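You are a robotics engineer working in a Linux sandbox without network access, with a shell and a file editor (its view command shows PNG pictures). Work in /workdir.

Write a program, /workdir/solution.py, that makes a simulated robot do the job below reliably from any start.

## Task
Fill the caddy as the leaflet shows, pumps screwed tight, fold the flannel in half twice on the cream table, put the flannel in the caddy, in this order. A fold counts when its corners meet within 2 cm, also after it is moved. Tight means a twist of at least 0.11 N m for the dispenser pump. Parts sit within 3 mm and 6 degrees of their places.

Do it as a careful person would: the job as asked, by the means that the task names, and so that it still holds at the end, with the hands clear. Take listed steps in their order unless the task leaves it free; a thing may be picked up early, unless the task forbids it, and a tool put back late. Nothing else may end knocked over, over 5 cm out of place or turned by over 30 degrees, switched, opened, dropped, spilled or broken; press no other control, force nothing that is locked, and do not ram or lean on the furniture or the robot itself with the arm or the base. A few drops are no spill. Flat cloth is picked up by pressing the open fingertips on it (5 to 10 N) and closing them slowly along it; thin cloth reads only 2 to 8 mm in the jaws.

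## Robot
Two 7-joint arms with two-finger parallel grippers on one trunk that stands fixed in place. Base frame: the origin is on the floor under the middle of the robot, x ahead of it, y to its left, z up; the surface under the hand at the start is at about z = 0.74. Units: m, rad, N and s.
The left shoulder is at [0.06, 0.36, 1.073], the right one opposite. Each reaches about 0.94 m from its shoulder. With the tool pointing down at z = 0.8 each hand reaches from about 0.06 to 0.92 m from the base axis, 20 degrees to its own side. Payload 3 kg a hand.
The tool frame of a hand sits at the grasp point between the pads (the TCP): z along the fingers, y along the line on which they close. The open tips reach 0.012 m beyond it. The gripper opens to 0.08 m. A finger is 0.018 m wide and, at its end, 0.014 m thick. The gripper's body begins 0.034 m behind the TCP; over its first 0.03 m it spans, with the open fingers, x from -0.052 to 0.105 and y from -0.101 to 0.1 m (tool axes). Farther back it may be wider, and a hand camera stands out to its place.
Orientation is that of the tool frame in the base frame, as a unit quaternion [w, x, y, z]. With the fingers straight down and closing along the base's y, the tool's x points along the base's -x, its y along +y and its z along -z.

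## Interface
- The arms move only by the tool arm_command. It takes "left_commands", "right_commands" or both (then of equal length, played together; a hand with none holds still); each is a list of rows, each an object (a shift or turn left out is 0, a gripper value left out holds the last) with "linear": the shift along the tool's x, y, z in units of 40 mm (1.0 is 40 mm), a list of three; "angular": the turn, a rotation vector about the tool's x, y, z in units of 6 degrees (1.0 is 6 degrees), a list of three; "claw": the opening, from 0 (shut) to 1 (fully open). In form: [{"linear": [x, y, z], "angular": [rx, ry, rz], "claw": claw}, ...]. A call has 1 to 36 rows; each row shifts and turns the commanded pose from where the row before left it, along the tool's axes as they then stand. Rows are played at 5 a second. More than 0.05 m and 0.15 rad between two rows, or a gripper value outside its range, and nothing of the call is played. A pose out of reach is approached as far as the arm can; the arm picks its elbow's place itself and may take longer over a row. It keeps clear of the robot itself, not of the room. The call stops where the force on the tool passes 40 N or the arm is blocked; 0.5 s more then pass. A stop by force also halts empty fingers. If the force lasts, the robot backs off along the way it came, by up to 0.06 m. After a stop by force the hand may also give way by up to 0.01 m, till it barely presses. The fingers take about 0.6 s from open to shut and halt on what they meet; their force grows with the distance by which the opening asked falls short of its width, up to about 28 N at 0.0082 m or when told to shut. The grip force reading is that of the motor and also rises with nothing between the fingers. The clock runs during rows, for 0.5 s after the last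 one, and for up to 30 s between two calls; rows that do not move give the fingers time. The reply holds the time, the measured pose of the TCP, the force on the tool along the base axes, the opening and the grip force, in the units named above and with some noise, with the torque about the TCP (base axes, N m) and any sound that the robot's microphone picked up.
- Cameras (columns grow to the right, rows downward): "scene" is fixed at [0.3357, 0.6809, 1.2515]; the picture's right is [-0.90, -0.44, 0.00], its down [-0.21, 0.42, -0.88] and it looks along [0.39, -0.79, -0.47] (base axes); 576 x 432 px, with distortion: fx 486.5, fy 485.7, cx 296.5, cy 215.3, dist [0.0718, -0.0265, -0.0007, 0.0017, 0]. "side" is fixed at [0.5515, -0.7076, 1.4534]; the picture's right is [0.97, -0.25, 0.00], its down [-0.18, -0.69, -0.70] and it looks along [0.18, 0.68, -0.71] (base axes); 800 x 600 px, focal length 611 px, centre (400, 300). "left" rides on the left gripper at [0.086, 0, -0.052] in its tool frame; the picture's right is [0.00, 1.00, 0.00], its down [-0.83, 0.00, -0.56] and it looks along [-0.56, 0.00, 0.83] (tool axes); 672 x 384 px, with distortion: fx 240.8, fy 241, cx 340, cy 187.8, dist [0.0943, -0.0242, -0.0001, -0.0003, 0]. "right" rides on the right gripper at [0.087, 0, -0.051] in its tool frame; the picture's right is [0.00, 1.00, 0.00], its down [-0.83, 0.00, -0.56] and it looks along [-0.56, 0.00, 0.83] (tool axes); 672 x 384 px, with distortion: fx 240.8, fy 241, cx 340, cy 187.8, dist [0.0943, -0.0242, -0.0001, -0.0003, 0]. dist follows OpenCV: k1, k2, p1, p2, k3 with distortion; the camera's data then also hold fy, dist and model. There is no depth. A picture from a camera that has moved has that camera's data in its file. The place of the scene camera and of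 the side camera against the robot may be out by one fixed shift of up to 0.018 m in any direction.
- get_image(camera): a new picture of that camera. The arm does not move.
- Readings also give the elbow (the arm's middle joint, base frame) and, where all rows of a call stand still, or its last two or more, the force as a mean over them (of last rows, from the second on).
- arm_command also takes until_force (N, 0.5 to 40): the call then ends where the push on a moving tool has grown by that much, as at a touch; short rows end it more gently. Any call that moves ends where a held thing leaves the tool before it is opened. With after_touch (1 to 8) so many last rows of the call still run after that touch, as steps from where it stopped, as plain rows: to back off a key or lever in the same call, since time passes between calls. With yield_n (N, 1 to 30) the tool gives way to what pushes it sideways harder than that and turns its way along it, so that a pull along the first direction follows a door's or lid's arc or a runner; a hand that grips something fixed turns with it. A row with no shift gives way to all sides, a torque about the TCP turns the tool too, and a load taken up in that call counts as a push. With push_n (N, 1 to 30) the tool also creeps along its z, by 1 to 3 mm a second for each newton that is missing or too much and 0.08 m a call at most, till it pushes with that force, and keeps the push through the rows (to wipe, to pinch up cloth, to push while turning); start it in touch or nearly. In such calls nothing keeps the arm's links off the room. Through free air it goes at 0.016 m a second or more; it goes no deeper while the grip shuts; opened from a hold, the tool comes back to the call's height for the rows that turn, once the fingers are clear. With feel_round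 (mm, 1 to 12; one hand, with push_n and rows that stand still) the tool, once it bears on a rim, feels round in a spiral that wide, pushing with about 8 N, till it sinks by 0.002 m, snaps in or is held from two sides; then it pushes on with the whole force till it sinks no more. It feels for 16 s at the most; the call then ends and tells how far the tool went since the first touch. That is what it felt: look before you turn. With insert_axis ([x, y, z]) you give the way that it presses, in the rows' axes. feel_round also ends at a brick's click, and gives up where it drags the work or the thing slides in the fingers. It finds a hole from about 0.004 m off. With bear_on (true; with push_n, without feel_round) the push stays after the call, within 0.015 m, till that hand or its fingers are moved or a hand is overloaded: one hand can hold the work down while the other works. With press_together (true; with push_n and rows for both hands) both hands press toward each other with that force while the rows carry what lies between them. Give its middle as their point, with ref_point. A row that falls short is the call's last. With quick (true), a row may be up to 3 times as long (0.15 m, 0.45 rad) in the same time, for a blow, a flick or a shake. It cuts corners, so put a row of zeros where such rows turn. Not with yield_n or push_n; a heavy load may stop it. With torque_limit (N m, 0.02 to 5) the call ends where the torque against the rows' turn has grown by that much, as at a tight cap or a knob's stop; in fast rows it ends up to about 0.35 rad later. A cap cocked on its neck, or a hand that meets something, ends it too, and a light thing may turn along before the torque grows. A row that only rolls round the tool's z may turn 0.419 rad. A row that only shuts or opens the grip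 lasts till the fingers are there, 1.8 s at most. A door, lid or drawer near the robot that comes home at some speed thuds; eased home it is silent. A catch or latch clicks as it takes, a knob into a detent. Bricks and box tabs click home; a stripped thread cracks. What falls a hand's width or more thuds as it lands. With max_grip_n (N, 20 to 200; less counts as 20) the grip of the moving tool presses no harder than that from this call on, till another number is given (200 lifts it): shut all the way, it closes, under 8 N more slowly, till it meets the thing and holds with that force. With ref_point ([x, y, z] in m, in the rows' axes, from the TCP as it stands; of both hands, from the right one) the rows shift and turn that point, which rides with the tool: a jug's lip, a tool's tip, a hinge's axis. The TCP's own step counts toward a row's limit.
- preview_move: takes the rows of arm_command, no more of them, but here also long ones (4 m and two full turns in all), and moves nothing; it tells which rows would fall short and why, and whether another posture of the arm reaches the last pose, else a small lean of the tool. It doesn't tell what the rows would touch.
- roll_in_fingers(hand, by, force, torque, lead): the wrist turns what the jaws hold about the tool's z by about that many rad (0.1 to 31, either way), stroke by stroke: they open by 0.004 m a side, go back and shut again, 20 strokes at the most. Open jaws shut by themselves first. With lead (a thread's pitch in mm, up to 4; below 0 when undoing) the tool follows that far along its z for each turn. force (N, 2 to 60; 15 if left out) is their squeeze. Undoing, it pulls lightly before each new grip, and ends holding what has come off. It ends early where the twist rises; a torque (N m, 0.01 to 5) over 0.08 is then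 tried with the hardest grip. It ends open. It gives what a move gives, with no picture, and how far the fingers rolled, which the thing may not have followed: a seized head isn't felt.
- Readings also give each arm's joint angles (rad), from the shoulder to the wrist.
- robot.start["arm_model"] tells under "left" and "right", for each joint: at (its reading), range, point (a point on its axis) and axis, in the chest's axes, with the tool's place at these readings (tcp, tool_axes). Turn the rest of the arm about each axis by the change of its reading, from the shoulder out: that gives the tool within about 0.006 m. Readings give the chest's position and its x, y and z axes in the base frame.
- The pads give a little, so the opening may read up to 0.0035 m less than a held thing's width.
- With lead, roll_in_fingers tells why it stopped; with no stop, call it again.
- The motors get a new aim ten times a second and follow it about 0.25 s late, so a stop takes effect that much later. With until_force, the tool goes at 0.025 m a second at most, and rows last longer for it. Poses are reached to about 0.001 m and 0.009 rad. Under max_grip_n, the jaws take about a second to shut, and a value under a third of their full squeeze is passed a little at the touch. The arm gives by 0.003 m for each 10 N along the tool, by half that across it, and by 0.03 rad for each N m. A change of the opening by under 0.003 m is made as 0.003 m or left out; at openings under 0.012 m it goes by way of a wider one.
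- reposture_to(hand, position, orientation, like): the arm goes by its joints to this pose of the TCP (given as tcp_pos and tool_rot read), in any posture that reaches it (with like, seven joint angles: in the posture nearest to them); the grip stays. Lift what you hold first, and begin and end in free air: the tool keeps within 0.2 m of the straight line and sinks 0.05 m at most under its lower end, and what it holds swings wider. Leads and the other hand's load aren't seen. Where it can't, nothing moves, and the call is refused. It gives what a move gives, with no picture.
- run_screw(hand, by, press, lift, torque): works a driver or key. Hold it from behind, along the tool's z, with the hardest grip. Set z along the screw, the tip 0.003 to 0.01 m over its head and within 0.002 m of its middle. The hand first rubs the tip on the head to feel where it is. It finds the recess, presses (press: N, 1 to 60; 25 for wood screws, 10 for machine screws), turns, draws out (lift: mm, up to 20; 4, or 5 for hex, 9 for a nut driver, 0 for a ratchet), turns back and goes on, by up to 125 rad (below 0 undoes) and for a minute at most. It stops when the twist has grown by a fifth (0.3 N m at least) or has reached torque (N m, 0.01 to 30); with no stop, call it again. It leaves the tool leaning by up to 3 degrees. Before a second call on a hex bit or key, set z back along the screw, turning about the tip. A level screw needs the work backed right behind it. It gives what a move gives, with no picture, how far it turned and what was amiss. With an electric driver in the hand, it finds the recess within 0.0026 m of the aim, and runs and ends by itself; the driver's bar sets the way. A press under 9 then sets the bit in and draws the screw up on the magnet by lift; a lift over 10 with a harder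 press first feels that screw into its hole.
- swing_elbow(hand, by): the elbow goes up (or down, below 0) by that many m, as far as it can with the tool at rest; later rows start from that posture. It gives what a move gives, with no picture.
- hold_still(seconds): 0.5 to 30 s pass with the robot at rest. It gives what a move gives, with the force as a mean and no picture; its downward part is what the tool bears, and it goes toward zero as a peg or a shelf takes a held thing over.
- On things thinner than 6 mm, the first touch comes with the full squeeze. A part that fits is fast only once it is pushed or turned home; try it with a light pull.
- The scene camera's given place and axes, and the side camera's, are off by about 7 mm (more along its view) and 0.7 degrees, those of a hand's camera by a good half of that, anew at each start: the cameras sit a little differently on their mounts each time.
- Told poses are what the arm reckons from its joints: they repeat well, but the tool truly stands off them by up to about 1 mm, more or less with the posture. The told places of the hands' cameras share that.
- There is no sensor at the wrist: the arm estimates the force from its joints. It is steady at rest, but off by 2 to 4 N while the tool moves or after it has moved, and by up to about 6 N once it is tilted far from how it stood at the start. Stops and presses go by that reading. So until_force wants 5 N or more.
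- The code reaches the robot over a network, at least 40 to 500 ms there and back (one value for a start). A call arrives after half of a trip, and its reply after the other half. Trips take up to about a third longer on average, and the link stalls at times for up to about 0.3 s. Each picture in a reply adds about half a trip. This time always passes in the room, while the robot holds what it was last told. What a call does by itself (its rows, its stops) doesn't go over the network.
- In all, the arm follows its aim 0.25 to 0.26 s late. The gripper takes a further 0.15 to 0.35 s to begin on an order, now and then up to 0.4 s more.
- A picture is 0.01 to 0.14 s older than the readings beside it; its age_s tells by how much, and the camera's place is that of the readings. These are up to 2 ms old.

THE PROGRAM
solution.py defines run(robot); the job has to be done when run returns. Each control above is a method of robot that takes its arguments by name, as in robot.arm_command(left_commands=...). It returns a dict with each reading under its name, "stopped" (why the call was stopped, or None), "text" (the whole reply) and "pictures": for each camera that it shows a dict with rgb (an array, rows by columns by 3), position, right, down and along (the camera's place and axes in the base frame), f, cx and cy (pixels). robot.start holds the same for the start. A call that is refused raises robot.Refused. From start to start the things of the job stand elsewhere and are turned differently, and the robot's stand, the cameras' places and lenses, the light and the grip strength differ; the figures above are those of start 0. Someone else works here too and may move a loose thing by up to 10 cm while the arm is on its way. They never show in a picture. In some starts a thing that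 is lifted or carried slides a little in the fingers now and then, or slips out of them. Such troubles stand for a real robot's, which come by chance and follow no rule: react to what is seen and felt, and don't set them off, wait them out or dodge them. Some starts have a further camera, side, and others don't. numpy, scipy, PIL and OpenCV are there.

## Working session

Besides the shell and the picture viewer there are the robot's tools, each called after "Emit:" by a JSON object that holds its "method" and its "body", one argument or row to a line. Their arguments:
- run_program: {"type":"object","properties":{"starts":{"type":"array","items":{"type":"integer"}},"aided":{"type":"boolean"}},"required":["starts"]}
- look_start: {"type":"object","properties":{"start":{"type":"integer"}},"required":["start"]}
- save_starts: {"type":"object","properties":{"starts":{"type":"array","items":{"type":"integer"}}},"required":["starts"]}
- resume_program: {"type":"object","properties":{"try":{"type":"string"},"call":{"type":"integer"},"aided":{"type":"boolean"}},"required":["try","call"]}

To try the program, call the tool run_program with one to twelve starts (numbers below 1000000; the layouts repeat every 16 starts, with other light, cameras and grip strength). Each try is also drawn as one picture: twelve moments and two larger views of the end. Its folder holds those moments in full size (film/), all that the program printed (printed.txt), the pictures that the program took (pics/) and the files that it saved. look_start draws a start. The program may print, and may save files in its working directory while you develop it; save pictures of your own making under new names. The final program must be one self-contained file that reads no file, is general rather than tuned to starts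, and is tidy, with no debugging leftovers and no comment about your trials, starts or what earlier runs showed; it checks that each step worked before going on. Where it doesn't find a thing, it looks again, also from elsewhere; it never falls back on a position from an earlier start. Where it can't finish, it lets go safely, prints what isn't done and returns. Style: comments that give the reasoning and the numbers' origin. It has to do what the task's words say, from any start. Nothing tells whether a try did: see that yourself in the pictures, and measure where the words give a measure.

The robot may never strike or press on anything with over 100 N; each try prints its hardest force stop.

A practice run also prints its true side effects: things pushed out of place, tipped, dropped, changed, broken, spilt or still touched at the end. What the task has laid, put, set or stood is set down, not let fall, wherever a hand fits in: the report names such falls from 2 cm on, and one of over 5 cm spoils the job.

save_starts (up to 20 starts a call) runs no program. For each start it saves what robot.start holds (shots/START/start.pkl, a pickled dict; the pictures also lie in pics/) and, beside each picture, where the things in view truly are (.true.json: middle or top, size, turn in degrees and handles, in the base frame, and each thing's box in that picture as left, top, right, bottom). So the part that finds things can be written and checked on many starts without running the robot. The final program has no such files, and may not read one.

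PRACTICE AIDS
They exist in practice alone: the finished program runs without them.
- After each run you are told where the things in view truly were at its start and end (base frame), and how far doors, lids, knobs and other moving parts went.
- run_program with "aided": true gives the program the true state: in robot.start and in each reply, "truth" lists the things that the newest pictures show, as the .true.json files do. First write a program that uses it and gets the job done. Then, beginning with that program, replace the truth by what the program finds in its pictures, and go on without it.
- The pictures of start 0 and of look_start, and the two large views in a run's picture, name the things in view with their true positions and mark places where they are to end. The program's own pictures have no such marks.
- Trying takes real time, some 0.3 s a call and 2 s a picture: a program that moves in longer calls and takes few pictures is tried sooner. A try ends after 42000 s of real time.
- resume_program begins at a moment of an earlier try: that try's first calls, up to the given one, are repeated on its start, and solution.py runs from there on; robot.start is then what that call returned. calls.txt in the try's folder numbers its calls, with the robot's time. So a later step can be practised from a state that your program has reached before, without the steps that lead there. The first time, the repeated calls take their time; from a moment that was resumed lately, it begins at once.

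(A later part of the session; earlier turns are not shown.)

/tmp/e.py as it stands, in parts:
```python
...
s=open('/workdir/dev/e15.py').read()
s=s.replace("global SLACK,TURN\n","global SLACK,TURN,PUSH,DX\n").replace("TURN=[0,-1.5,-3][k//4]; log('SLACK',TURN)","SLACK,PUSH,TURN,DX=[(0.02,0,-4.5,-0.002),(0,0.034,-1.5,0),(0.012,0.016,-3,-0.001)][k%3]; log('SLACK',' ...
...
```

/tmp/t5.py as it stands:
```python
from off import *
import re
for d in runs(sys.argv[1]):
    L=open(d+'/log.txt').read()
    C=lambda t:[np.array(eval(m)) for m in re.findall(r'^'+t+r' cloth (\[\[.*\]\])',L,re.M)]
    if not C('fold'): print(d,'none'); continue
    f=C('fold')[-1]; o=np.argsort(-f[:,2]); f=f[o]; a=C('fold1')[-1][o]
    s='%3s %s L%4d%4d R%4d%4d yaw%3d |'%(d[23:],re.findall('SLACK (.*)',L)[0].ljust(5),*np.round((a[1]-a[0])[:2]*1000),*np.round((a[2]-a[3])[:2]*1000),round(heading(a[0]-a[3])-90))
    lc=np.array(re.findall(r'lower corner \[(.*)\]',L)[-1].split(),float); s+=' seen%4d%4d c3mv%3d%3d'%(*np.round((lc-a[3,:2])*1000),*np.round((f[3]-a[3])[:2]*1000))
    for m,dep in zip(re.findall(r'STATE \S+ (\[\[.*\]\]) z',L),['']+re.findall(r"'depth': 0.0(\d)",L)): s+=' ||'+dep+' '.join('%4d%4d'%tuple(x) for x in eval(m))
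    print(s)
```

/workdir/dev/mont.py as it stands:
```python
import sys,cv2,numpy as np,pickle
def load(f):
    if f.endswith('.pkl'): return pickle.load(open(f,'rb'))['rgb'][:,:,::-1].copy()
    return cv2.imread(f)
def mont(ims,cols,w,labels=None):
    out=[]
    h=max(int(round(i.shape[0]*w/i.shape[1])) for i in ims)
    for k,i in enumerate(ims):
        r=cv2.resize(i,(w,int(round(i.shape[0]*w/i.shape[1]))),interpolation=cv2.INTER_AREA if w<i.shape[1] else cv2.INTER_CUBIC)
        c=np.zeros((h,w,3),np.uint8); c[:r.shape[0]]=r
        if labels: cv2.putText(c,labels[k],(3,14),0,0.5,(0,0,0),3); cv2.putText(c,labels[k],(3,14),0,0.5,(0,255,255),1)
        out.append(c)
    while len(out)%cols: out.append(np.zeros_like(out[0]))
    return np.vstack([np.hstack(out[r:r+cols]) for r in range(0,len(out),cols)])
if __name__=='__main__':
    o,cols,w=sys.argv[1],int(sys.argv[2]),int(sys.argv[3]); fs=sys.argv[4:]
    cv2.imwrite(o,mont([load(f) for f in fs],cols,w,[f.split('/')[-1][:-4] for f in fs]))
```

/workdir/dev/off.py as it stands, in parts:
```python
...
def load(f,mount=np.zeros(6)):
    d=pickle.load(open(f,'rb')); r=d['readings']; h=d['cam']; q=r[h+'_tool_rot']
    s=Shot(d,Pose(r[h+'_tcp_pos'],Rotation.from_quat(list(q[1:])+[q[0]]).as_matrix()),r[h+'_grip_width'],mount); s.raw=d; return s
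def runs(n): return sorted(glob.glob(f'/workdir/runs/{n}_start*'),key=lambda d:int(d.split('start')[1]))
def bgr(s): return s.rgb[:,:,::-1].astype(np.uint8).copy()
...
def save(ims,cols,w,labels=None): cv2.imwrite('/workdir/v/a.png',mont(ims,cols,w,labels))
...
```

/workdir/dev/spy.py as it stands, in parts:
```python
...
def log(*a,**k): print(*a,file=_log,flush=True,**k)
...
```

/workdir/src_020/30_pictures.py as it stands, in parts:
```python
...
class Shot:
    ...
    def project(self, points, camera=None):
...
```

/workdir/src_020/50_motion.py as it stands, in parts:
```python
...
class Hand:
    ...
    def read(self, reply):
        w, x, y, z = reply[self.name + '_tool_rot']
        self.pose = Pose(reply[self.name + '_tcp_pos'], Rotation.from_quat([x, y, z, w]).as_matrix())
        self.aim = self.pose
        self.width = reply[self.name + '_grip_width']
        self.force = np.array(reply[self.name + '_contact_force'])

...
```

Emit:
{"method": "run_program", "body": {
  "starts": [0,4,5,16,20,21,32,36,37,48,52,53],
  "aided": true
}}

```text
start 0: the program ran to its end; ended at 205 s after 114 calls; force stops 0; side effects: none; picture: runs/026_start0/film.png
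truly, at the start (base frame, m): caddy middle [0.823, -0.261, 0.755], turned -95.0 degrees; hand wash bottle middle [0.597, -0.214, 0.789], turned -89.0 degrees; hand lotion bottle middle [0.65, -0.313, 0.789], turned -86.0 degrees; soap bar middle [0.634, -0.119, 0.771], turned -3.0 degrees; dispenser pump middle [0.641, -0.386, 0.805], turned -90.0 degrees; dispenser pump middle [0.641, -0.446, 0.805], turned -90.0 degrees; flannel middle [0.765, 0.273, 0.761], its own corners [[0.864, 0.297, 0.744], [0.808, 0.173, 0.743], [0.818, 0.22, 0.769], [0.692, 0.39, 0.743]], 31% lying open; cream table top [0.915, -0.02, 0.74], turned -90.0 degrees; caddy top [0.82, -0.292, 0.746], turned -95.0 degrees; pump holder middle [0.648, -0.416, 0.777], turned -90.0 degrees
truly, at the end (base frame, m): caddy middle [0.823, -0.261, 0.755], turned -95.0 degrees; hand wash bottle middle [0.597, -0.214, 0.789], turned -89.0 degrees; hand lotion bottle middle [0.65, -0.313, 0.789], turned -86.0 degrees; soap bar middle [0.634, -0.119, 0.771], turned -3.0 degrees; dispenser pump middle [0.641, -0.386, 0.805], turned -90.0 degrees; dispenser pump middle [0.641, -0.446, 0.805], turned -90.0 degrees; flannel middle [0.678, 0.083, 0.754], its own corners [[0.607, 0.027, 0.758], [0.613, 0.014, 0.75], [0.615, 0.031, 0.748], [0.612, 0.024, 0.743]], 26% lying open; cream table top [0.915, -0.02, 0.74], turned -90.0 degrees; caddy top [0.82, -0.292, 0.746], turned -95.0 degrees; pump holder middle [0.648, -0.416, 0.777], turned -90.0 degrees
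[19, 17, 17] 1584 205.2

start 4: the program ran to its end; ended at 204 s after 116 calls; force stops 0; side effects: none; picture: runs/026_start4/film.png
truly, at the start (base frame, m): caddy middle [0.851, -0.329, 0.755], turned -92.0 degrees; hand wash bottle middle [0.633, -0.181, 0.789], turned -79.0 degrees; hand lotion bottle middle [0.636, -0.295, 0.789], turned -102.0 degrees; soap bar middle [0.705, -0.157, 0.771], turned 8.0 degrees; dispenser pump middle [0.639, -0.427, 0.805], turned -108.0 degrees; dispenser pump middle [0.62, -0.484, 0.805], turned -108.0 degrees; flannel middle [0.765, 0.273, 0.761], its own corners [[0.864, 0.296, 0.744], [0.808, 0.173, 0.743], [0.818, 0.22, 0.769], [0.692, 0.39, 0.743]], 31% lying open; cream table top [0.915, -0.02, 0.74], turned -90.0 degrees; caddy top [0.85, -0.36, 0.746], turned -92.0 degrees; pump holder middle [0.636, -0.457, 0.777], turned -108.0 degrees
truly, at the end (base frame, m): caddy middle [0.851, -0.329, 0.755], turned -92.0 degrees; hand wash bottle middle [0.633, -0.181, 0.789], turned -79.0 degrees; hand lotion bottle middle [0.636, -0.295, 0.789], turned -102.0 degrees; soap bar middle [0.705, -0.157, 0.771], turned 8.0 degrees; dispenser pump middle [0.639, -0.427, 0.805], turned -108.0 degrees; dispenser pump middle [0.62, -0.484, 0.805], turned -108.0 degrees; flannel middle [0.684, 0.08, 0.752], its own corners [[0.614, 0.04, 0.762], [0.609, 0.02, 0.751], [0.61, 0.024, 0.746], [0.605, 0.038, 0.743]], 28% lying open; cream table top [0.915, -0.02, 0.74], turned -90.0 degrees; caddy top [0.85, -0.36, 0.746], turned -92.0 degrees; pump holder middle [0.636, -0.457, 0.777], turned -108.0 degrees
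[14, 16, 21] 1560 203.6

start 5: the program ran to its end; ended at 235 s after 115 calls; force stops 0; side effects: none; picture: runs/026_start5/film.png
truly, at the start (base frame, m): caddy middle [0.816, -0.211, 0.755], turned -87.0 degrees; hand wash bottle middle [0.613, -0.192, 0.789], turned -92.0 degrees; hand lotion bottle middle [0.647, -0.305, 0.789], turned -75.0 degrees; soap bar middle [0.597, -0.13, 0.771], turned 3.0 degrees; dispenser pump middle [0.677, -0.401, 0.805], turned -122.0 degrees; dispenser pump middle [0.645, -0.451, 0.805], turned -122.0 degrees; flannel middle [0.765, 0.273, 0.761], its own corners [[0.864, 0.296, 0.744], [0.808, 0.173, 0.743], [0.818, 0.22, 0.769], [0.692, 0.39, 0.743]], 31% lying open; cream table top [0.915, -0.02, 0.74], turned -90.0 degrees; caddy top [0.818, -0.242, 0.746], turned -87.0 degrees; pump holder middle [0.667, -0.43, 0.777], turned -122.0 degrees
truly, at the end (base frame, m): caddy middle [0.816, -0.211, 0.755], turned -87.0 degrees; hand wash bottle middle [0.613, -0.192, 0.789], turned -92.0 degrees; hand lotion bottle middle [0.647, -0.305, 0.789], turned -75.0 degrees; soap bar middle [0.597, -0.13, 0.771], turned 3.0 degrees; dispenser pump middle [0.677, -0.401, 0.805], turned -122.0 degrees; dispenser pump middle [0.645, -0.451, 0.805], turned -122.0 degrees; flannel middle [0.681, 0.078, 0.752], its own corners [[0.607, 0.028, 0.756], [0.617, 0.008, 0.752], [0.623, 0.012, 0.748], [0.618, 0.015, 0.743]], 27% lying open; cream table top [0.915, -0.02, 0.74], turned -90.0 degrees; caddy top [0.818, -0.242, 0.746], turned -87.0 degrees; pump holder middle [0.667, -0.43, 0.777], turned -122.0 degrees
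[13, 16, 23] 1758 235.3

start 16: the program ran to its end; ended at 244 s after 114 calls; force stops 0; side effects: none; picture: runs/026_start16/film.png
truly, at the start (base frame, m): caddy middle [0.823, -0.261, 0.755], turned -95.0 degrees; hand wash bottle middle [0.597, -0.214, 0.789], turned -89.0 degrees; hand lotion bottle middle [0.65, -0.313, 0.789], turned -86.0 degrees; soap bar middle [0.634, -0.119, 0.771], turned -3.0 degrees; dispenser pump middle [0.64, -0.386, 0.805], turned -90.0 degrees; dispenser pump middle [0.641, -0.446, 0.805], turned -90.0 degrees; flannel middle [0.765, 0.273, 0.761], its own corners [[0.864, 0.296, 0.744], [0.808, 0.173, 0.743], [0.818, 0.22, 0.769], [0.692, 0.39, 0.743]], 31% lying open; cream table top [0.915, -0.02, 0.74], turned -90.0 degrees; caddy top [0.82, -0.292, 0.746], turned -95.0 degrees; pump holder middle [0.648, -0.416, 0.777], turned -90.0 degrees
truly, at the end (base frame, m): caddy middle [0.823, -0.261, 0.755], turned -95.0 degrees; hand wash bottle middle [0.597, -0.214, 0.789], turned -89.0 degrees; hand lotion bottle middle [0.65, -0.313, 0.789], turned -86.0 degrees; soap bar middle [0.634, -0.119, 0.771], turned -3.0 degrees; dispenser pump middle [0.64, -0.386, 0.805], turned -90.0 degrees; dispenser pump middle [0.641, -0.446, 0.805], turned -90.0 degrees; flannel middle [0.679, 0.078, 0.754], its own corners [[0.607, 0.024, 0.758], [0.616, 0.02, 0.754], [0.614, 0.017, 0.747], [0.608, 0.022, 0.743]], 26% lying open; cream table top [0.915, -0.02, 0.74], turned -90.0 degrees; caddy top [0.82, -0.292, 0.746], turned -95.0 degrees; pump holder middle [0.648, -0.416, 0.777], turned -90.0 degrees
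[7, 16, 10] 1785 244.3

start 20: the program ran to its end; ended at 236 s after 116 calls; force stops 1, the hardest at 40 N; side effects: none; picture: runs/026_start20/film.png
truly, at the start (base frame, m): caddy middle [0.851, -0.329, 0.755], turned -92.0 degrees; hand wash bottle middle [0.633, -0.181, 0.789], turned -79.0 degrees; hand lotion bottle middle [0.636, -0.295, 0.789], turned -102.0 degrees; soap bar middle [0.705, -0.157, 0.771], turned 8.0 degrees; dispenser pump middle [0.639, -0.427, 0.805], turned -108.0 degrees; dispenser pump middle [0.62, -0.484, 0.805], turned -108.0 degrees; flannel middle [0.765, 0.273, 0.761], its own corners [[0.864, 0.296, 0.744], [0.808, 0.173, 0.743], [0.818, 0.22, 0.769], [0.692, 0.39, 0.743]], 31% lying open; cream table top [0.915, -0.02, 0.74], turned -90.0 degrees; caddy top [0.85, -0.36, 0.746], turned -92.0 degrees; pump holder middle [0.636, -0.457, 0.777], turned -108.0 degrees
truly, at the end (base frame, m): caddy middle [0.851, -0.329, 0.755], turned -92.0 degrees; hand wash bottle middle [0.633, -0.181, 0.789], turned -79.0 degrees; hand lotion bottle middle [0.636, -0.295, 0.789], turned -102.0 degrees; soap bar middle [0.705, -0.157, 0.771], turned 8.0 degrees; dispenser pump middle [0.639, -0.427, 0.805], turned -108.0 degrees; dispenser pump middle [0.62, -0.484, 0.805], turned -108.0 degrees; flannel middle [0.68, 0.078, 0.752], its own corners [[0.606, 0.028, 0.753], [0.62, 0.005, 0.754], [0.619, 0.016, 0.749], [0.616, 0.015, 0.743]], 28% lying open; cream table top [0.915, -0.02, 0.74], turned -90.0 degrees; caddy top [0.85, -0.36, 0.746], turned -92.0 degrees; pump holder middle [0.636, -0.457, 0.777], turned -108.0 degrees
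[19, 26, 27] 1809 235.9

start 21: the program ran to its end; ended at 220 s after 115 calls; force stops 0; side effects: none; picture: runs/026_start21/film.png
truly, at the start (base frame, m): caddy middle [0.816, -0.211, 0.755], turned -87.0 degrees; hand wash bottle middle [0.613, -0.192, 0.789], turned -92.0 degrees; hand lotion bottle middle [0.647, -0.305, 0.789], turned -75.0 degrees; soap bar middle [0.597, -0.13, 0.771], turned 3.0 degrees; dispenser pump middle [0.677, -0.401, 0.805], turned -122.0 degrees; dispenser pump middle [0.645, -0.451, 0.805], turned -122.0 degrees; flannel middle [0.765, 0.273, 0.761], its own corners [[0.864, 0.296, 0.744], [0.808, 0.173, 0.743], [0.818, 0.22, 0.769], [0.692, 0.39, 0.743]], 31% lying open; cream table top [0.915, -0.02, 0.74], turned -90.0 degrees; caddy top [0.818, -0.242, 0.746], turned -87.0 degrees; pump holder middle [0.667, -0.43, 0.777], turned -122.0 degrees
truly, at the end (base frame, m): caddy middle [0.816, -0.211, 0.755], turned -87.0 degrees; hand wash bottle middle [0.613, -0.192, 0.789], turned -92.0 degrees; hand lotion bottle middle [0.647, -0.305, 0.789], turned -75.0 degrees; soap bar middle [0.597, -0.13, 0.771], turned 3.0 degrees; dispenser pump middle [0.677, -0.401, 0.805], turned -122.0 degrees; dispenser pump middle [0.645, -0.451, 0.805], turned -122.0 degrees; flannel middle [0.681, 0.077, 0.753], its own corners [[0.607, 0.029, 0.756], [0.619, 0.016, 0.755], [0.616, 0.015, 0.749], [0.611, 0.014, 0.743]], 26% lying open; cream table top [0.915, -0.02, 0.74], turned -90.0 degrees; caddy top [0.818, -0.242, 0.746], turned -87.0 degrees; pump holder middle [0.667, -0.43, 0.777], turned -122.0 degrees
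[11, 21, 18] 1740 219.9

start 32: the program ran to its end; ended at 238 s after 114 calls; force stops 0; side effects: none; picture: runs/026_start32/film.png
truly, at the start (base frame, m): caddy middle [0.823, -0.261, 0.755], turned -95.0 degrees; hand wash bottle middle [0.597, -0.214, 0.789], turned -89.0 degrees; hand lotion bottle middle [0.65, -0.313, 0.789], turned -86.0 degrees; soap bar middle [0.634, -0.119, 0.771], turned -3.0 degrees; dispenser pump middle [0.64, -0.386, 0.805], turned -90.0 degrees; dispenser pump middle [0.641, -0.446, 0.805], turned -90.0 degrees; flannel middle [0.765, 0.273, 0.761], its own corners [[0.864, 0.296, 0.744], [0.808, 0.173, 0.743], [0.818, 0.22, 0.769], [0.692, 0.39, 0.743]], 31% lying open; cream table top [0.915, -0.02, 0.74], turned -90.0 degrees; caddy top [0.82, -0.292, 0.746], turned -95.0 degrees; pump holder middle [0.648, -0.416, 0.777], turned -90.0 degrees
truly, at the end (base frame, m): caddy middle [0.823, -0.261, 0.755], turned -95.0 degrees; hand wash bottle middle [0.597, -0.214, 0.789], turned -89.0 degrees; hand lotion bottle middle [0.65, -0.313, 0.789], turned -86.0 degrees; soap bar middle [0.634, -0.119, 0.771], turned -3.0 degrees; dispenser pump middle [0.64, -0.386, 0.805], turned -90.0 degrees; dispenser pump middle [0.641, -0.446, 0.805], turned -90.0 degrees; flannel middle [0.681, 0.082, 0.754], its own corners [[0.637, 0.006, 0.764], [0.628, 0.009, 0.753], [0.629, 0.006, 0.747], [0.619, 0.014, 0.743]], 25% lying open; cream table top [0.915, -0.02, 0.74], turned -90.0 degrees; caddy top [0.82, -0.292, 0.746], turned -95.0 degrees; pump holder middle [0.648, -0.416, 0.777], turned -90.0 degrees
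[6, 16, 20] 1837 237.7

start 36: the program ran to its end; ended at 231 s after 115 calls; force stops 0; side effects: none; picture: runs/026_start36/film.png
truly, at the start (base frame, m): caddy middle [0.851, -0.329, 0.755], turned -92.0 degrees; hand wash bottle middle [0.633, -0.181, 0.789], turned -79.0 degrees; hand lotion bottle middle [0.636, -0.295, 0.789], turned -102.0 degrees; soap bar middle [0.705, -0.157, 0.771], turned 8.0 degrees; dispenser pump middle [0.639, -0.427, 0.805], turned -108.0 degrees; dispenser pump middle [0.62, -0.484, 0.805], turned -108.0 degrees; flannel middle [0.765, 0.273, 0.761], its own corners [[0.864, 0.296, 0.744], [0.808, 0.173, 0.743], [0.818, 0.22, 0.769], [0.692, 0.39, 0.743]], 31% lying open; cream table top [0.915, -0.02, 0.74], turned -90.0 degrees; caddy top [0.85, -0.36, 0.746], turned -92.0 degrees; pump holder middle [0.636, -0.457, 0.777], turned -108.0 degrees
truly, at the end (base frame, m): caddy middle [0.851, -0.329, 0.755], turned -92.0 degrees; hand wash bottle middle [0.633, -0.181, 0.789], turned -79.0 degrees; hand lotion bottle middle [0.636, -0.295, 0.789], turned -102.0 degrees; soap bar middle [0.705, -0.157, 0.771], turned 8.0 degrees; dispenser pump middle [0.639, -0.427, 0.805], turned -108.0 degrees; dispenser pump middle [0.62, -0.484, 0.805], turned -108.0 degrees; flannel middle [0.69, 0.073, 0.752], its own corners [[0.615, 0.037, 0.759], [0.62, 0.017, 0.755], [0.619, 0.023, 0.749], [0.614, 0.02, 0.743]], 27% lying open; cream table top [0.915, -0.02, 0.74], turned -90.0 degrees; caddy top [0.85, -0.36, 0.746], turned -92.0 degrees; pump holder middle [0.636, -0.457, 0.777], turned -108.0 degrees
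[18, 20, 21] 1664 230.6

start 37: the program ran to its end; ended at 211 s after 115 calls; force stops 0; side effects: none; picture: runs/026_start37/film.png
truly, at the start (base frame, m): caddy middle [0.816, -0.211, 0.755], turned -87.0 degrees; hand wash bottle middle [0.613, -0.192, 0.789], turned -92.0 degrees; hand lotion bottle middle [0.647, -0.305, 0.789], turned -75.0 degrees; soap bar middle [0.597, -0.13, 0.771], turned 3.0 degrees; dispenser pump middle [0.677, -0.401, 0.805], turned -122.0 degrees; dispenser pump middle [0.645, -0.451, 0.805], turned -122.0 degrees; flannel middle [0.765, 0.273, 0.761], its own corners [[0.864, 0.296, 0.744], [0.808, 0.173, 0.743], [0.818, 0.22, 0.769], [0.692, 0.39, 0.743]], 31% lying open; cream table top [0.915, -0.02, 0.74], turned -90.0 degrees; caddy top [0.818, -0.242, 0.746], turned -87.0 degrees; pump holder middle [0.667, -0.43, 0.777], turned -122.0 degrees
truly, at the end (base frame, m): caddy middle [0.816, -0.211, 0.755], turned -87.0 degrees; hand wash bottle middle [0.613, -0.192, 0.789], turned -92.0 degrees; hand lotion bottle middle [0.647, -0.305, 0.789], turned -75.0 degrees; soap bar middle [0.597, -0.13, 0.771], turned 3.0 degrees; dispenser pump middle [0.677, -0.401, 0.805], turned -122.0 degrees; dispenser pump middle [0.645, -0.451, 0.805], turned -122.0 degrees; flannel middle [0.673, 0.079, 0.752], its own corners [[0.614, 0.017, 0.763], [0.614, 0.004, 0.753], [0.605, 0.019, 0.749], [0.601, 0.019, 0.743]], 27% lying open; cream table top [0.915, -0.02, 0.74], turned -90.0 degrees; caddy top [0.818, -0.242, 0.746], turned -87.0 degrees; pump holder middle [0.667, -0.43, 0.777], turned -122.0 degrees
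[21, 20, 20] 1663 211.4

start 48: the program ran to its end; ended at 236 s after 114 calls; force stops 0; side effects: none; picture: runs/026_start48/film.png
truly, at the start (base frame, m): caddy middle [0.823, -0.261, 0.755], turned -95.0 degrees; hand wash bottle middle [0.597, -0.214, 0.789], turned -89.0 degrees; hand lotion bottle middle [0.65, -0.313, 0.789], turned -86.0 degrees; soap bar middle [0.634, -0.119, 0.771], turned -3.0 degrees; dispenser pump middle [0.64, -0.386, 0.805], turned -90.0 degrees; dispenser pump middle [0.641, -0.446, 0.805], turned -90.0 degrees; flannel middle [0.765, 0.273, 0.761], its own corners [[0.864, 0.296, 0.744], [0.808, 0.173, 0.743], [0.818, 0.22, 0.769], [0.692, 0.39, 0.743]], 31% lying open; cream table top [0.915, -0.02, 0.74], turned -90.0 degrees; caddy top [0.82, -0.292, 0.746], turned -95.0 degrees; pump holder middle [0.648, -0.416, 0.777], turned -90.0 degrees
truly, at the end (base frame, m): caddy middle [0.823, -0.261, 0.755], turned -95.0 degrees; hand wash bottle middle [0.597, -0.214, 0.789], turned -89.0 degrees; hand lotion bottle middle [0.65, -0.313, 0.789], turned -86.0 degrees; soap bar middle [0.634, -0.119, 0.771], turned -3.0 degrees; dispenser pump middle [0.64, -0.386, 0.805], turned -90.0 degrees; dispenser pump middle [0.641, -0.446, 0.805], turned -90.0 degrees; flannel middle [0.682, 0.078, 0.755], its own corners [[0.607, 0.029, 0.757], [0.62, 0.009, 0.751], [0.615, 0.029, 0.748], [0.611, 0.032, 0.743]], 26% lying open; cream table top [0.915, -0.02, 0.74], turned -90.0 degrees; caddy top [0.82, -0.292, 0.746], turned -95.0 degrees; pump holder middle [0.648, -0.416, 0.777], turned -90.0 degrees
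[18, 24, 25] 1769 235.4

start 52: the program ran to its end; ended at 199 s after 115 calls; force stops 0; side effects: none; picture: runs/026_start52/film.png
truly, at the start (base frame, m): caddy middle [0.851, -0.329, 0.755], turned -92.0 degrees; hand wash bottle middle [0.633, -0.181, 0.789], turned -79.0 degrees; hand lotion bottle middle [0.636, -0.295, 0.789], turned -102.0 degrees; soap bar middle [0.705, -0.157, 0.771], turned 8.0 degrees; dispenser pump middle [0.639, -0.427, 0.805], turned -108.0 degrees; dispenser pump middle [0.62, -0.484, 0.805], turned -108.0 degrees; flannel middle [0.765, 0.273, 0.761], its own corners [[0.864, 0.296, 0.744], [0.808, 0.173, 0.743], [0.818, 0.22, 0.769], [0.692, 0.39, 0.743]], 31% lying open; cream table top [0.915, -0.02, 0.74], turned -90.0 degrees; caddy top [0.85, -0.36, 0.746], turned -92.0 degrees; pump holder middle [0.636, -0.457, 0.777], turned -108.0 degrees
truly, at the end (base frame, m): caddy middle [0.851, -0.329, 0.755], turned -92.0 degrees; hand wash bottle middle [0.633, -0.181, 0.789], turned -79.0 degrees; hand lotion bottle middle [0.636, -0.295, 0.789], turned -102.0 degrees; soap bar middle [0.705, -0.157, 0.771], turned 8.0 degrees; dispenser pump middle [0.639, -0.427, 0.805], turned -108.0 degrees; dispenser pump middle [0.62, -0.484, 0.805], turned -108.0 degrees; flannel middle [0.676, 0.079, 0.753], its own corners [[0.61, 0.025, 0.763], [0.608, 0.011, 0.749], [0.607, 0.024, 0.747], [0.606, 0.028, 0.743]], 27% lying open; cream table top [0.915, -0.02, 0.74], turned -90.0 degrees; caddy top [0.85, -0.36, 0.746], turned -92.0 degrees; pump holder middle [0.636, -0.457, 0.777], turned -108.0 degrees
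[11, 15, 17] 1578 199.4

start 53: the program ran to its end; ended at 263 s after 115 calls; force stops 0; side effects: none; picture: runs/026_start53/film.png
truly, at the start (base frame, m): caddy middle [0.816, -0.211, 0.755], turned -87.0 degrees; hand wash bottle middle [0.613, -0.192, 0.789], turned -92.0 degrees; hand lotion bottle middle [0.647, -0.305, 0.789], turned -75.0 degrees; soap bar middle [0.597, -0.13, 0.771], turned 3.0 degrees; dispenser pump middle [0.677, -0.401, 0.805], turned -122.0 degrees; dispenser pump middle [0.645, -0.451, 0.805], turned -122.0 degrees; flannel middle [0.765, 0.273, 0.761], its own corners [[0.864, 0.296, 0.744], [0.808, 0.173, 0.743], [0.818, 0.22, 0.769], [0.692, 0.39, 0.743]], 31% lying open; cream table top [0.915, -0.02, 0.74], turned -90.0 degrees; caddy top [0.818, -0.242, 0.746], turned -87.0 degrees; pump holder middle [0.667, -0.43, 0.777], turned -122.0 degrees
truly, at the end (base frame, m): caddy middle [0.816, -0.211, 0.755], turned -87.0 degrees; hand wash bottle middle [0.613, -0.192, 0.789], turned -92.0 degrees; hand lotion bottle middle [0.647, -0.305, 0.789], turned -75.0 degrees; soap bar middle [0.597, -0.13, 0.771], turned 3.0 degrees; dispenser pump middle [0.677, -0.401, 0.805], turned -122.0 degrees; dispenser pump middle [0.645, -0.451, 0.805], turned -122.0 degrees; flannel middle [0.676, 0.075, 0.754], its own corners [[0.604, 0.024, 0.76], [0.607, 0.024, 0.755], [0.609, 0.018, 0.749], [0.603, 0.015, 0.743]], 25% lying open; cream table top [0.915, -0.02, 0.74], turned -90.0 degrees; caddy top [0.818, -0.242, 0.746], turned -87.0 degrees; pump holder middle [0.667, -0.43, 0.777], turned -122.0 degrees
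[8, 9, 10] 1903 263.0
```

```bash
cd /workdir; ./py /tmp/t5.py 026 | sort -k2,2; ./py /tmp/t6.py 026
```

```text
  0 V0    L  -1 -19 R   3   2 yaw -1 | seen   1   2 c3mv  0  7 ||  -2  -8    1 -19    3  -1 ||4  -5   0   -1 -13    2   4 ||5  -5   3    2 -10    3   7
 16 V0    L   0 -22 R   8  -2 yaw -2 | seen   0   5 c3mv  0  7 ||   0  -4    2  -2    6  -4 ||5 -10  -2    1  -4    5  -6 ||4  -1   2    8  -1    6  -4
 32 V0    L  -1 -26 R   7  -3 yaw  0 | seen  -2   5 c3mv -1  8 ||   3  -4    5  -4    5  -4 ||4  14  -7    9  -4    5  -4 ||5  16 -11    8  -7    8 -10
 48 V0    L   5 -18 R   0   3 yaw -1 | seen   0   6 c3mv  0  6 ||  -2   3    6 -13   -1   2 ||5  -7   0    8 -19    2   0 ||4  -4  -3   10 -23    4  -3
  4 V1    L  -4 -27 R   1   0 yaw  0 | seen   0   4 c3mv -2  3 ||   0   7    0  -7    0  -1 ||5   6   6    7 -10    4  -5 ||4   9   3    7 -17    7 -13
 20 V1    L   2 -19 R   0  -1 yaw -1 | seen  -2   9 c3mv -1  5 ||  -1   7    6 -11   -1  -1 ||4 -10   7    8 -11    4   2 ||5 -10  13    4 -10    3   1
 36 V1    L  -1 -19 R   2   0 yaw -1 | seen   0   3 c3mv  0 -2 ||   0  11    4  -7    0  -1 ||5  -6  12    3  -6    7  -1 ||4  -3  17    6  -2    4   4
 52 V1    L  -3 -29 R   2   1 yaw -1 | seen  -2   4 c3mv -1  4 ||   1   1    1 -10    0   1 ||4   3  -1    4 -15    5  -4 ||5   4  -3    4 -17    1  -4
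  5 V2    L   2 -24 R   3   2 yaw  0 | seen  -2   7 c3mv -2  6 ||  -1   7    3  -5    2  -1 ||4  -9  10   -2  -2    3  -1 ||5 -12  12   -1  -7    5  -3
 21 V2    L  -1 -30 R   7   0 yaw -1 | seen  -1   7 c3mv -2  5 ||  -2   8    5   0    6   0 ||5  -8  12    4   0    8  -2 ||4  -5  15    8   3    5   1
 37 V2    L   3 -25 R   1   1 yaw  0 | seen  -1   5 c3mv -2  6 ||   5  -6   10 -19    1  -1 ||4   6  -5    9 -18    5  -4 ||5  13  -2   12 -15    4   0
 53 V2    L  -1 -32 R   9  -2 yaw  0 | seen   0   3 c3mv -1  6 ||   1   1    4   1    7  -3 ||5  -3   2    0   2    5  -1 ||4   0   9    3   9    6   4
  0 meas-true L   -3  -1 R    0   2 | B moved    1   0   -1  -1 | fall L  -41  17 R  -24 -15 | pinch L  -35  17 R  -35 -21 w ['0.0042', '0.0042']
  4 meas-true L   -5  -4 R   -1   1 | B moved    0   0    0   0 | fall L  -40 -18 R  -31  -7 | pinch L  -34   8 R  -32 -15 w ['0.0062', '0.0045']
  5 meas-true L   -2   1 R   -2   4 | B moved    0   0   -1   0 | fall L  -38  -4 R  -26 -11 | pinch L  -36  10 R  -32 -19 w ['0.004', '0.0055']
 16 meas-true L   -4  -2 R   -1   1 | B moved    1   0   -5   0 | fall L  -39  16 R  -22 -19 | pinch L  -36  12 R  -33 -26 w ['0.0042', '0.0042']
 20 meas-true L    1   1 R    1  -2 | B moved    0   1   -1   0 | fall L  -39 -10 R  -35  -8 | pinch L  -16  10 R  -13 -13 w ['0.0057', '0.0042']
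 21 meas-true L   -1   2 R   -1   0 | B moved    0   0   -3   0 | fall L  -41  -9 R  -24 -12 | pinch L  -38   3 R  -29 -24 w ['0.0043', '0.0055']
 32 meas-true L   -5  -3 R    1  -1 | B moved    1   0   -3   0 | fall L  -39  11 R  -23 -18 | pinch L  -37  10 R  -31 -26 w ['0.0056', '0.004']
 36 meas-true L   -1   1 R    0   2 | B moved    1   1   -1   0 | fall L  -40 -12 R  -32  -8 | pinch L  -34  11 R  -34 -13 w ['0.0043', '0.0042']
 37 meas-true L   -2  -2 R   -3   5 | B moved    0   1   -2  -1 | fall L  -37  -3 R  -28 -13 | pinch L  -38   9 R  -31 -22 w ['0.0042', '0.0042']
 48 meas-true L    0   0 R   -2   2 | B moved    0   0   -2   0 | fall L  -38  18 R  -26 -14 | pinch L  -36  18 R  -32 -21 w ['0.0044', '0.0044']
 52 meas-true L   -3  -3 R   -3   6 | B moved    0   0   -1   0 | fall L  -40 -21 R  -29  -9 | pinch L  -34   9 R  -33 -16 w ['0.0038', '0.0057']
 53 meas-true L   -4  -2 R   -1   0 | B moved   -1   1   -2   0 | fall L  -41  -7 R  -22 -12 | pinch L  -38   4 R  -30 -24 w ['0.0053', '0.0039']
```

```bash
cd /workdir; cat dev/off.py; cat runs/026_start16/log.txt | cut -c1-220
```

```text
import sys,glob,pickle,os,time; sys.path.insert(0,'/workdir/dev')
for f in sorted(glob.glob('/workdir/src/[0-9]*.py')): exec(compile(open(f).read(),f,'exec'))
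from mont import mont
np.set_printoptions(precision=2,suppress=True,linewidth=200)
def load(f,mount=np.zeros(6)):
    d=pickle.load(open(f,'rb')); r=d['readings']; h=d['cam']; q=r[h+'_tool_rot']
    s=Shot(d,Pose(r[h+'_tcp_pos'],Rotation.from_quat(list(q[1:])+[q[0]]).as_matrix()),r[h+'_grip_width'],mount); s.raw=d; return s
def runs(n): return sorted(glob.glob(f'/workdir/runs/{n}_start*'),key=lambda d:int(d.split('start')[1]))
def bgr(s): return s.rgb[:,:,::-1].astype(np.uint8).copy()
COL={'wood':(0,128,255),'pink':(180,105,255),'purple':(160,0,128),'blue':(255,0,0),'green':(0,200,0),'black':(0,0,0),'cream':(255,255,255)}
def seg(s):
    im=np.full(s.size+(3,),128,np.uint8)
    for k,c in COL.items(): im[s.mask(k)]=c
    im[s.fingers]=bgr(s)[s.fingers]; return im
def save(ims,cols,w,labels=None): cv2.imwrite('/workdir/v/a.png',mont(ims,cols,w,labels))
MOUNTS=pickle.load(open('/workdir/dev/mounts.pkl','rb')) if os.path.exists('/workdir/dev/mounts.pkl') else {}
def cload(f):
    k=int(f.split('_start')[1].split('/')[0]); s=load(f)
    if k in MOUNTS: s.remount(MOUNTS[k][s.raw['cam']])
    return s
def draw(s,fits,scale=3,crop=None,pad=25,others=()):
    im=cv2.resize(bgr(s),None,fx=scale,fy=scale,interpolation=cv2.INTER_CUBIC); U=[]
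    for body,pose in fits:
        loc,n,ch=edge_points(s,body,pose,others); uv=s.project(pose.points(loc)); U.append(s.project(pose.points(body.corners)))
        for u in uv: cv2.circle(im,tuple(np.round(((u+0.5)*scale-0.5)*4).astype(int)),4,(0,0,255),-1,cv2.LINE_AA,2)
    if crop:
        U=np.vstack(U); c=(U.min(0)+U.max(0))/2; r=np.ptp(U,axis=0).max()/2+pad; r=min(r,190); c=np.clip(c,r,np.array(s.size[::-1])-r)
        im=im[int((c[1]-r)*scale):int((c[1]+r)*scale),int((c[0]-r)*scale):int((c[0]+r)*scale)]
    return im
SLACK V0
#2 shot 001 left
#5 shot 002 right
#7 shot 003 right
#9 shot 004 right
#11 shot 005 right
#14 shot 006 left
#16 shot 007 left
#18 shot 008 left
#21 shot 009 left
#23 shot 010 left
#30 shot 011 left
#32 shot 012 left
#33 shot 013 right
#43 shot 014 left
#45 shot 015 left
#46 shot 016 right
#54 shot 017 left
  lower corner [0.6083 0.2634]
   cloth [[0.615, 0.268, 0.743], [0.714, 0.272, 0.791], [0.713, -0.006, 0.79], [0.614, -0.009, 0.743]] open 0.59 top 0.805 #54 t=120.0
#55 shot 018 right
  lower corner [ 0.6103 -0.0068]
   cloth [[0.615, 0.268, 0.743], [0.714, 0.272, 0.791], [0.713, -0.006, 0.79], [0.614, -0.009, 0.743]] open 0.6 top 0.805 #55 t=120.0
#57 shot 019 left
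  lower corner [0.6113 0.2659]
   cloth [[0.615, 0.268, 0.743], [0.671, 0.245, 0.769], [0.653, -0.012, 0.768], [0.612, -0.01, 0.743]] open 0.51 top 0.782 #57 t=123.3
#58 shot 020 right
  lower corner [ 0.6111 -0.0087]
   cloth [[0.615, 0.268, 0.743], [0.671, 0.245, 0.769], [0.653, -0.012, 0.768], [0.612, -0.01, 0.743]] open 0.51 top 0.782 #58 t=123.3
#62 shot 021 left
fold1 cloth [[0.616, 0.268, 0.743], [0.616, 0.246, 0.749], [0.615, -0.012, 0.748], [0.607, -0.01, 0.743]] open 0.51 top 0.769 #62 t=132.5
#64 shot 022 left
#71 shot 023 left
  lower corner [ 0.6071 -0.0054]
   cloth [[0.62, 0.083, 0.786], [0.612, 0.046, 0.811], [0.615, -0.007, 0.748], [0.607, -0.003, 0.743]] open 0.28 top 0.813 #71 t=149.1
#76 shot 024 left
#79 shot fold left
fold cloth [[0.607, -0.007, 0.762], [0.609, -0.005, 0.755], [0.613, -0.007, 0.749], [0.607, -0.003, 0.743]] open 0.26 top 0.786 #79 t=163.3
STATE fold [[0, -4], [2, -2], [6, -4]] z [19, 12, 6] gap 7 yaw -1 sides [0.142 0.144] [0.677 0.058] t 163.3
CARRY {'depth': 0.058}
#82 shot t0c right
#88 shot t0p right
  pinched 0.012
  up cloth [[0.653, -0.004, 0.823], [0.637, -0.002, 0.802], [0.632, -0.003, 0.784], [0.629, 0.024, 0.755]] open 0.21 top 0.823 #88 t=180.4
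#92 shot t0l right
  laid cloth [[0.669, 0.017, 0.82], [0.652, 0.018, 0.803], [0.642, 0.017, 0.785], [0.633, 0.043, 0.755]] open 0.21 top 0.82 #92 t=192.5
#96 shot t0_x left
t0_x cloth [[0.605, 0.014, 0.759], [0.616, 0.012, 0.754], [0.62, 0.01, 0.748], [0.615, 0.016, 0.743]] open 0.27 top 0.782 #96 t=202.9
STATE t0_x [[-10, -2], [1, -4], [5, -6]] z [16, 11, 5] gap 16 yaw 0 sides [0.138 0.145] [0.676 0.08 ] t 202.9
CARRY {'depth': 0.04}
#99 shot t1c right
#105 shot t1p right
  pinched 0.0152
  up cloth [[0.646, 0.022, 0.782], [0.651, 0.019, 0.781], [0.65, 0.017, 0.775], [0.648, 0.023, 0.761]] open 0.2 top 0.798 #105 t=219.5
#109 shot t1l right
  laid cloth [[0.656, 0.023, 0.78], [0.659, 0.018, 0.777], [0.657, 0.016, 0.772], [0.653, 0.023, 0.758]] open 0.2 top 0.795 #109 t=231.4
#113 shot t1_x left
t1_x cloth [[0.607, 0.024, 0.758], [0.616, 0.02, 0.754], [0.614, 0.017, 0.747], [0.608, 0.022, 0.743]] open 0.26 top 0.782 #113 t=240.6
STATE t1_x [[-1, 2], [8, -1], [6, -4]] z [15, 11, 4] gap 10 yaw -5 sides [0.138 0.146] [0.68  0.081] t 240.6
```

```bash
cd /workdir; cat > /tmp/a.py <<'EOF'
from off import *
ims=[];lab=[]
for k in (16,32,53,0,48,37):
    d='/workdir/runs/026_start%d/'%k
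    for t in ('014','021','fold'):
        im=bgr(load(d+'shot_%s.pkl'%t)); ims.append(im[60:330,170:510]); lab.append('%d %s'%(k,t))
save(ims,6,330,lab)
EOF
./py /tmp/a.py
```

```text
(no output)
```

View /workdir/v/a.png

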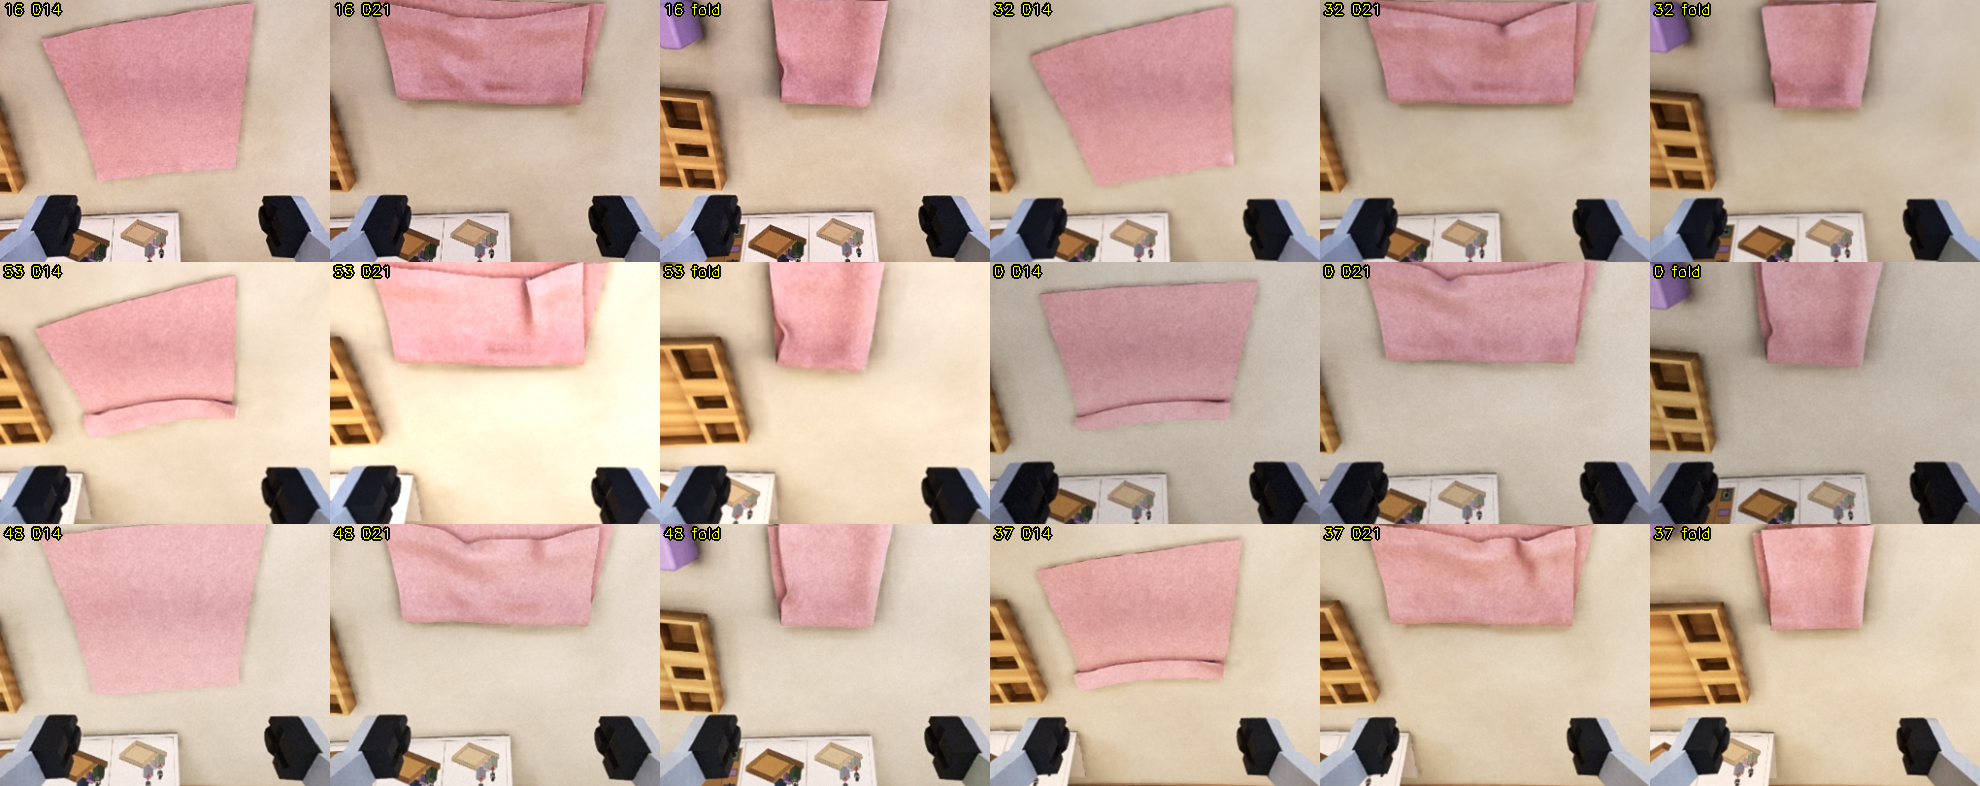

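```bash
cd /workdir; cat > /tmp/a.py <<'EOF'
from off import *
import re
def top(s,x0=0.57,x1=0.79,y0=-0.05,y1=0.32,z=0.75,k=1200):
    X,Y=np.meshgrid(np.arange(x1,x0,-1/k),np.arange(y1,y0,-1/k),indexing='ij')
    uv=s.project(np.c_[X.ravel(),Y.ravel(),np.full(X.size,z)]).reshape(X.shape+(2,)).astype(np.float32)
    return cv2.remap(bgr(s),uv[...,0],uv[...,1],cv2.INTER_CUBIC)
if __name__=='__main__':
  rows=[]
  for b in sys.argv[1:]:
    for d in runs(b):
        L=open(d+'/log.txt').read()
        m=re.findall(r'shot (\d+) left\nfold1',L); st=re.findall(r'STATE fold (\[\[.*\]\]) z',L)
        if not m or not st: continue
        q=eval(st[0]); im=top(load(d+'/shot_%s.pkl'%m[-1])); 
        g=im.astype(float); g=np.clip((g-g.mean())*1.8+128,0,255).astype(np.uint8)
        rows.append((q[1][1]-q[0][1],g,'%s/%s %d'%(b,d[23:],q[1][1]-q[0][1])))
  rows.sort(key=lambda r:r[0])
  save([r[1] for r in rows],6,330,[r[2] for r in rows])
EOF
./py /tmp/a.py 024 025 026
```

```text
(no output)
```

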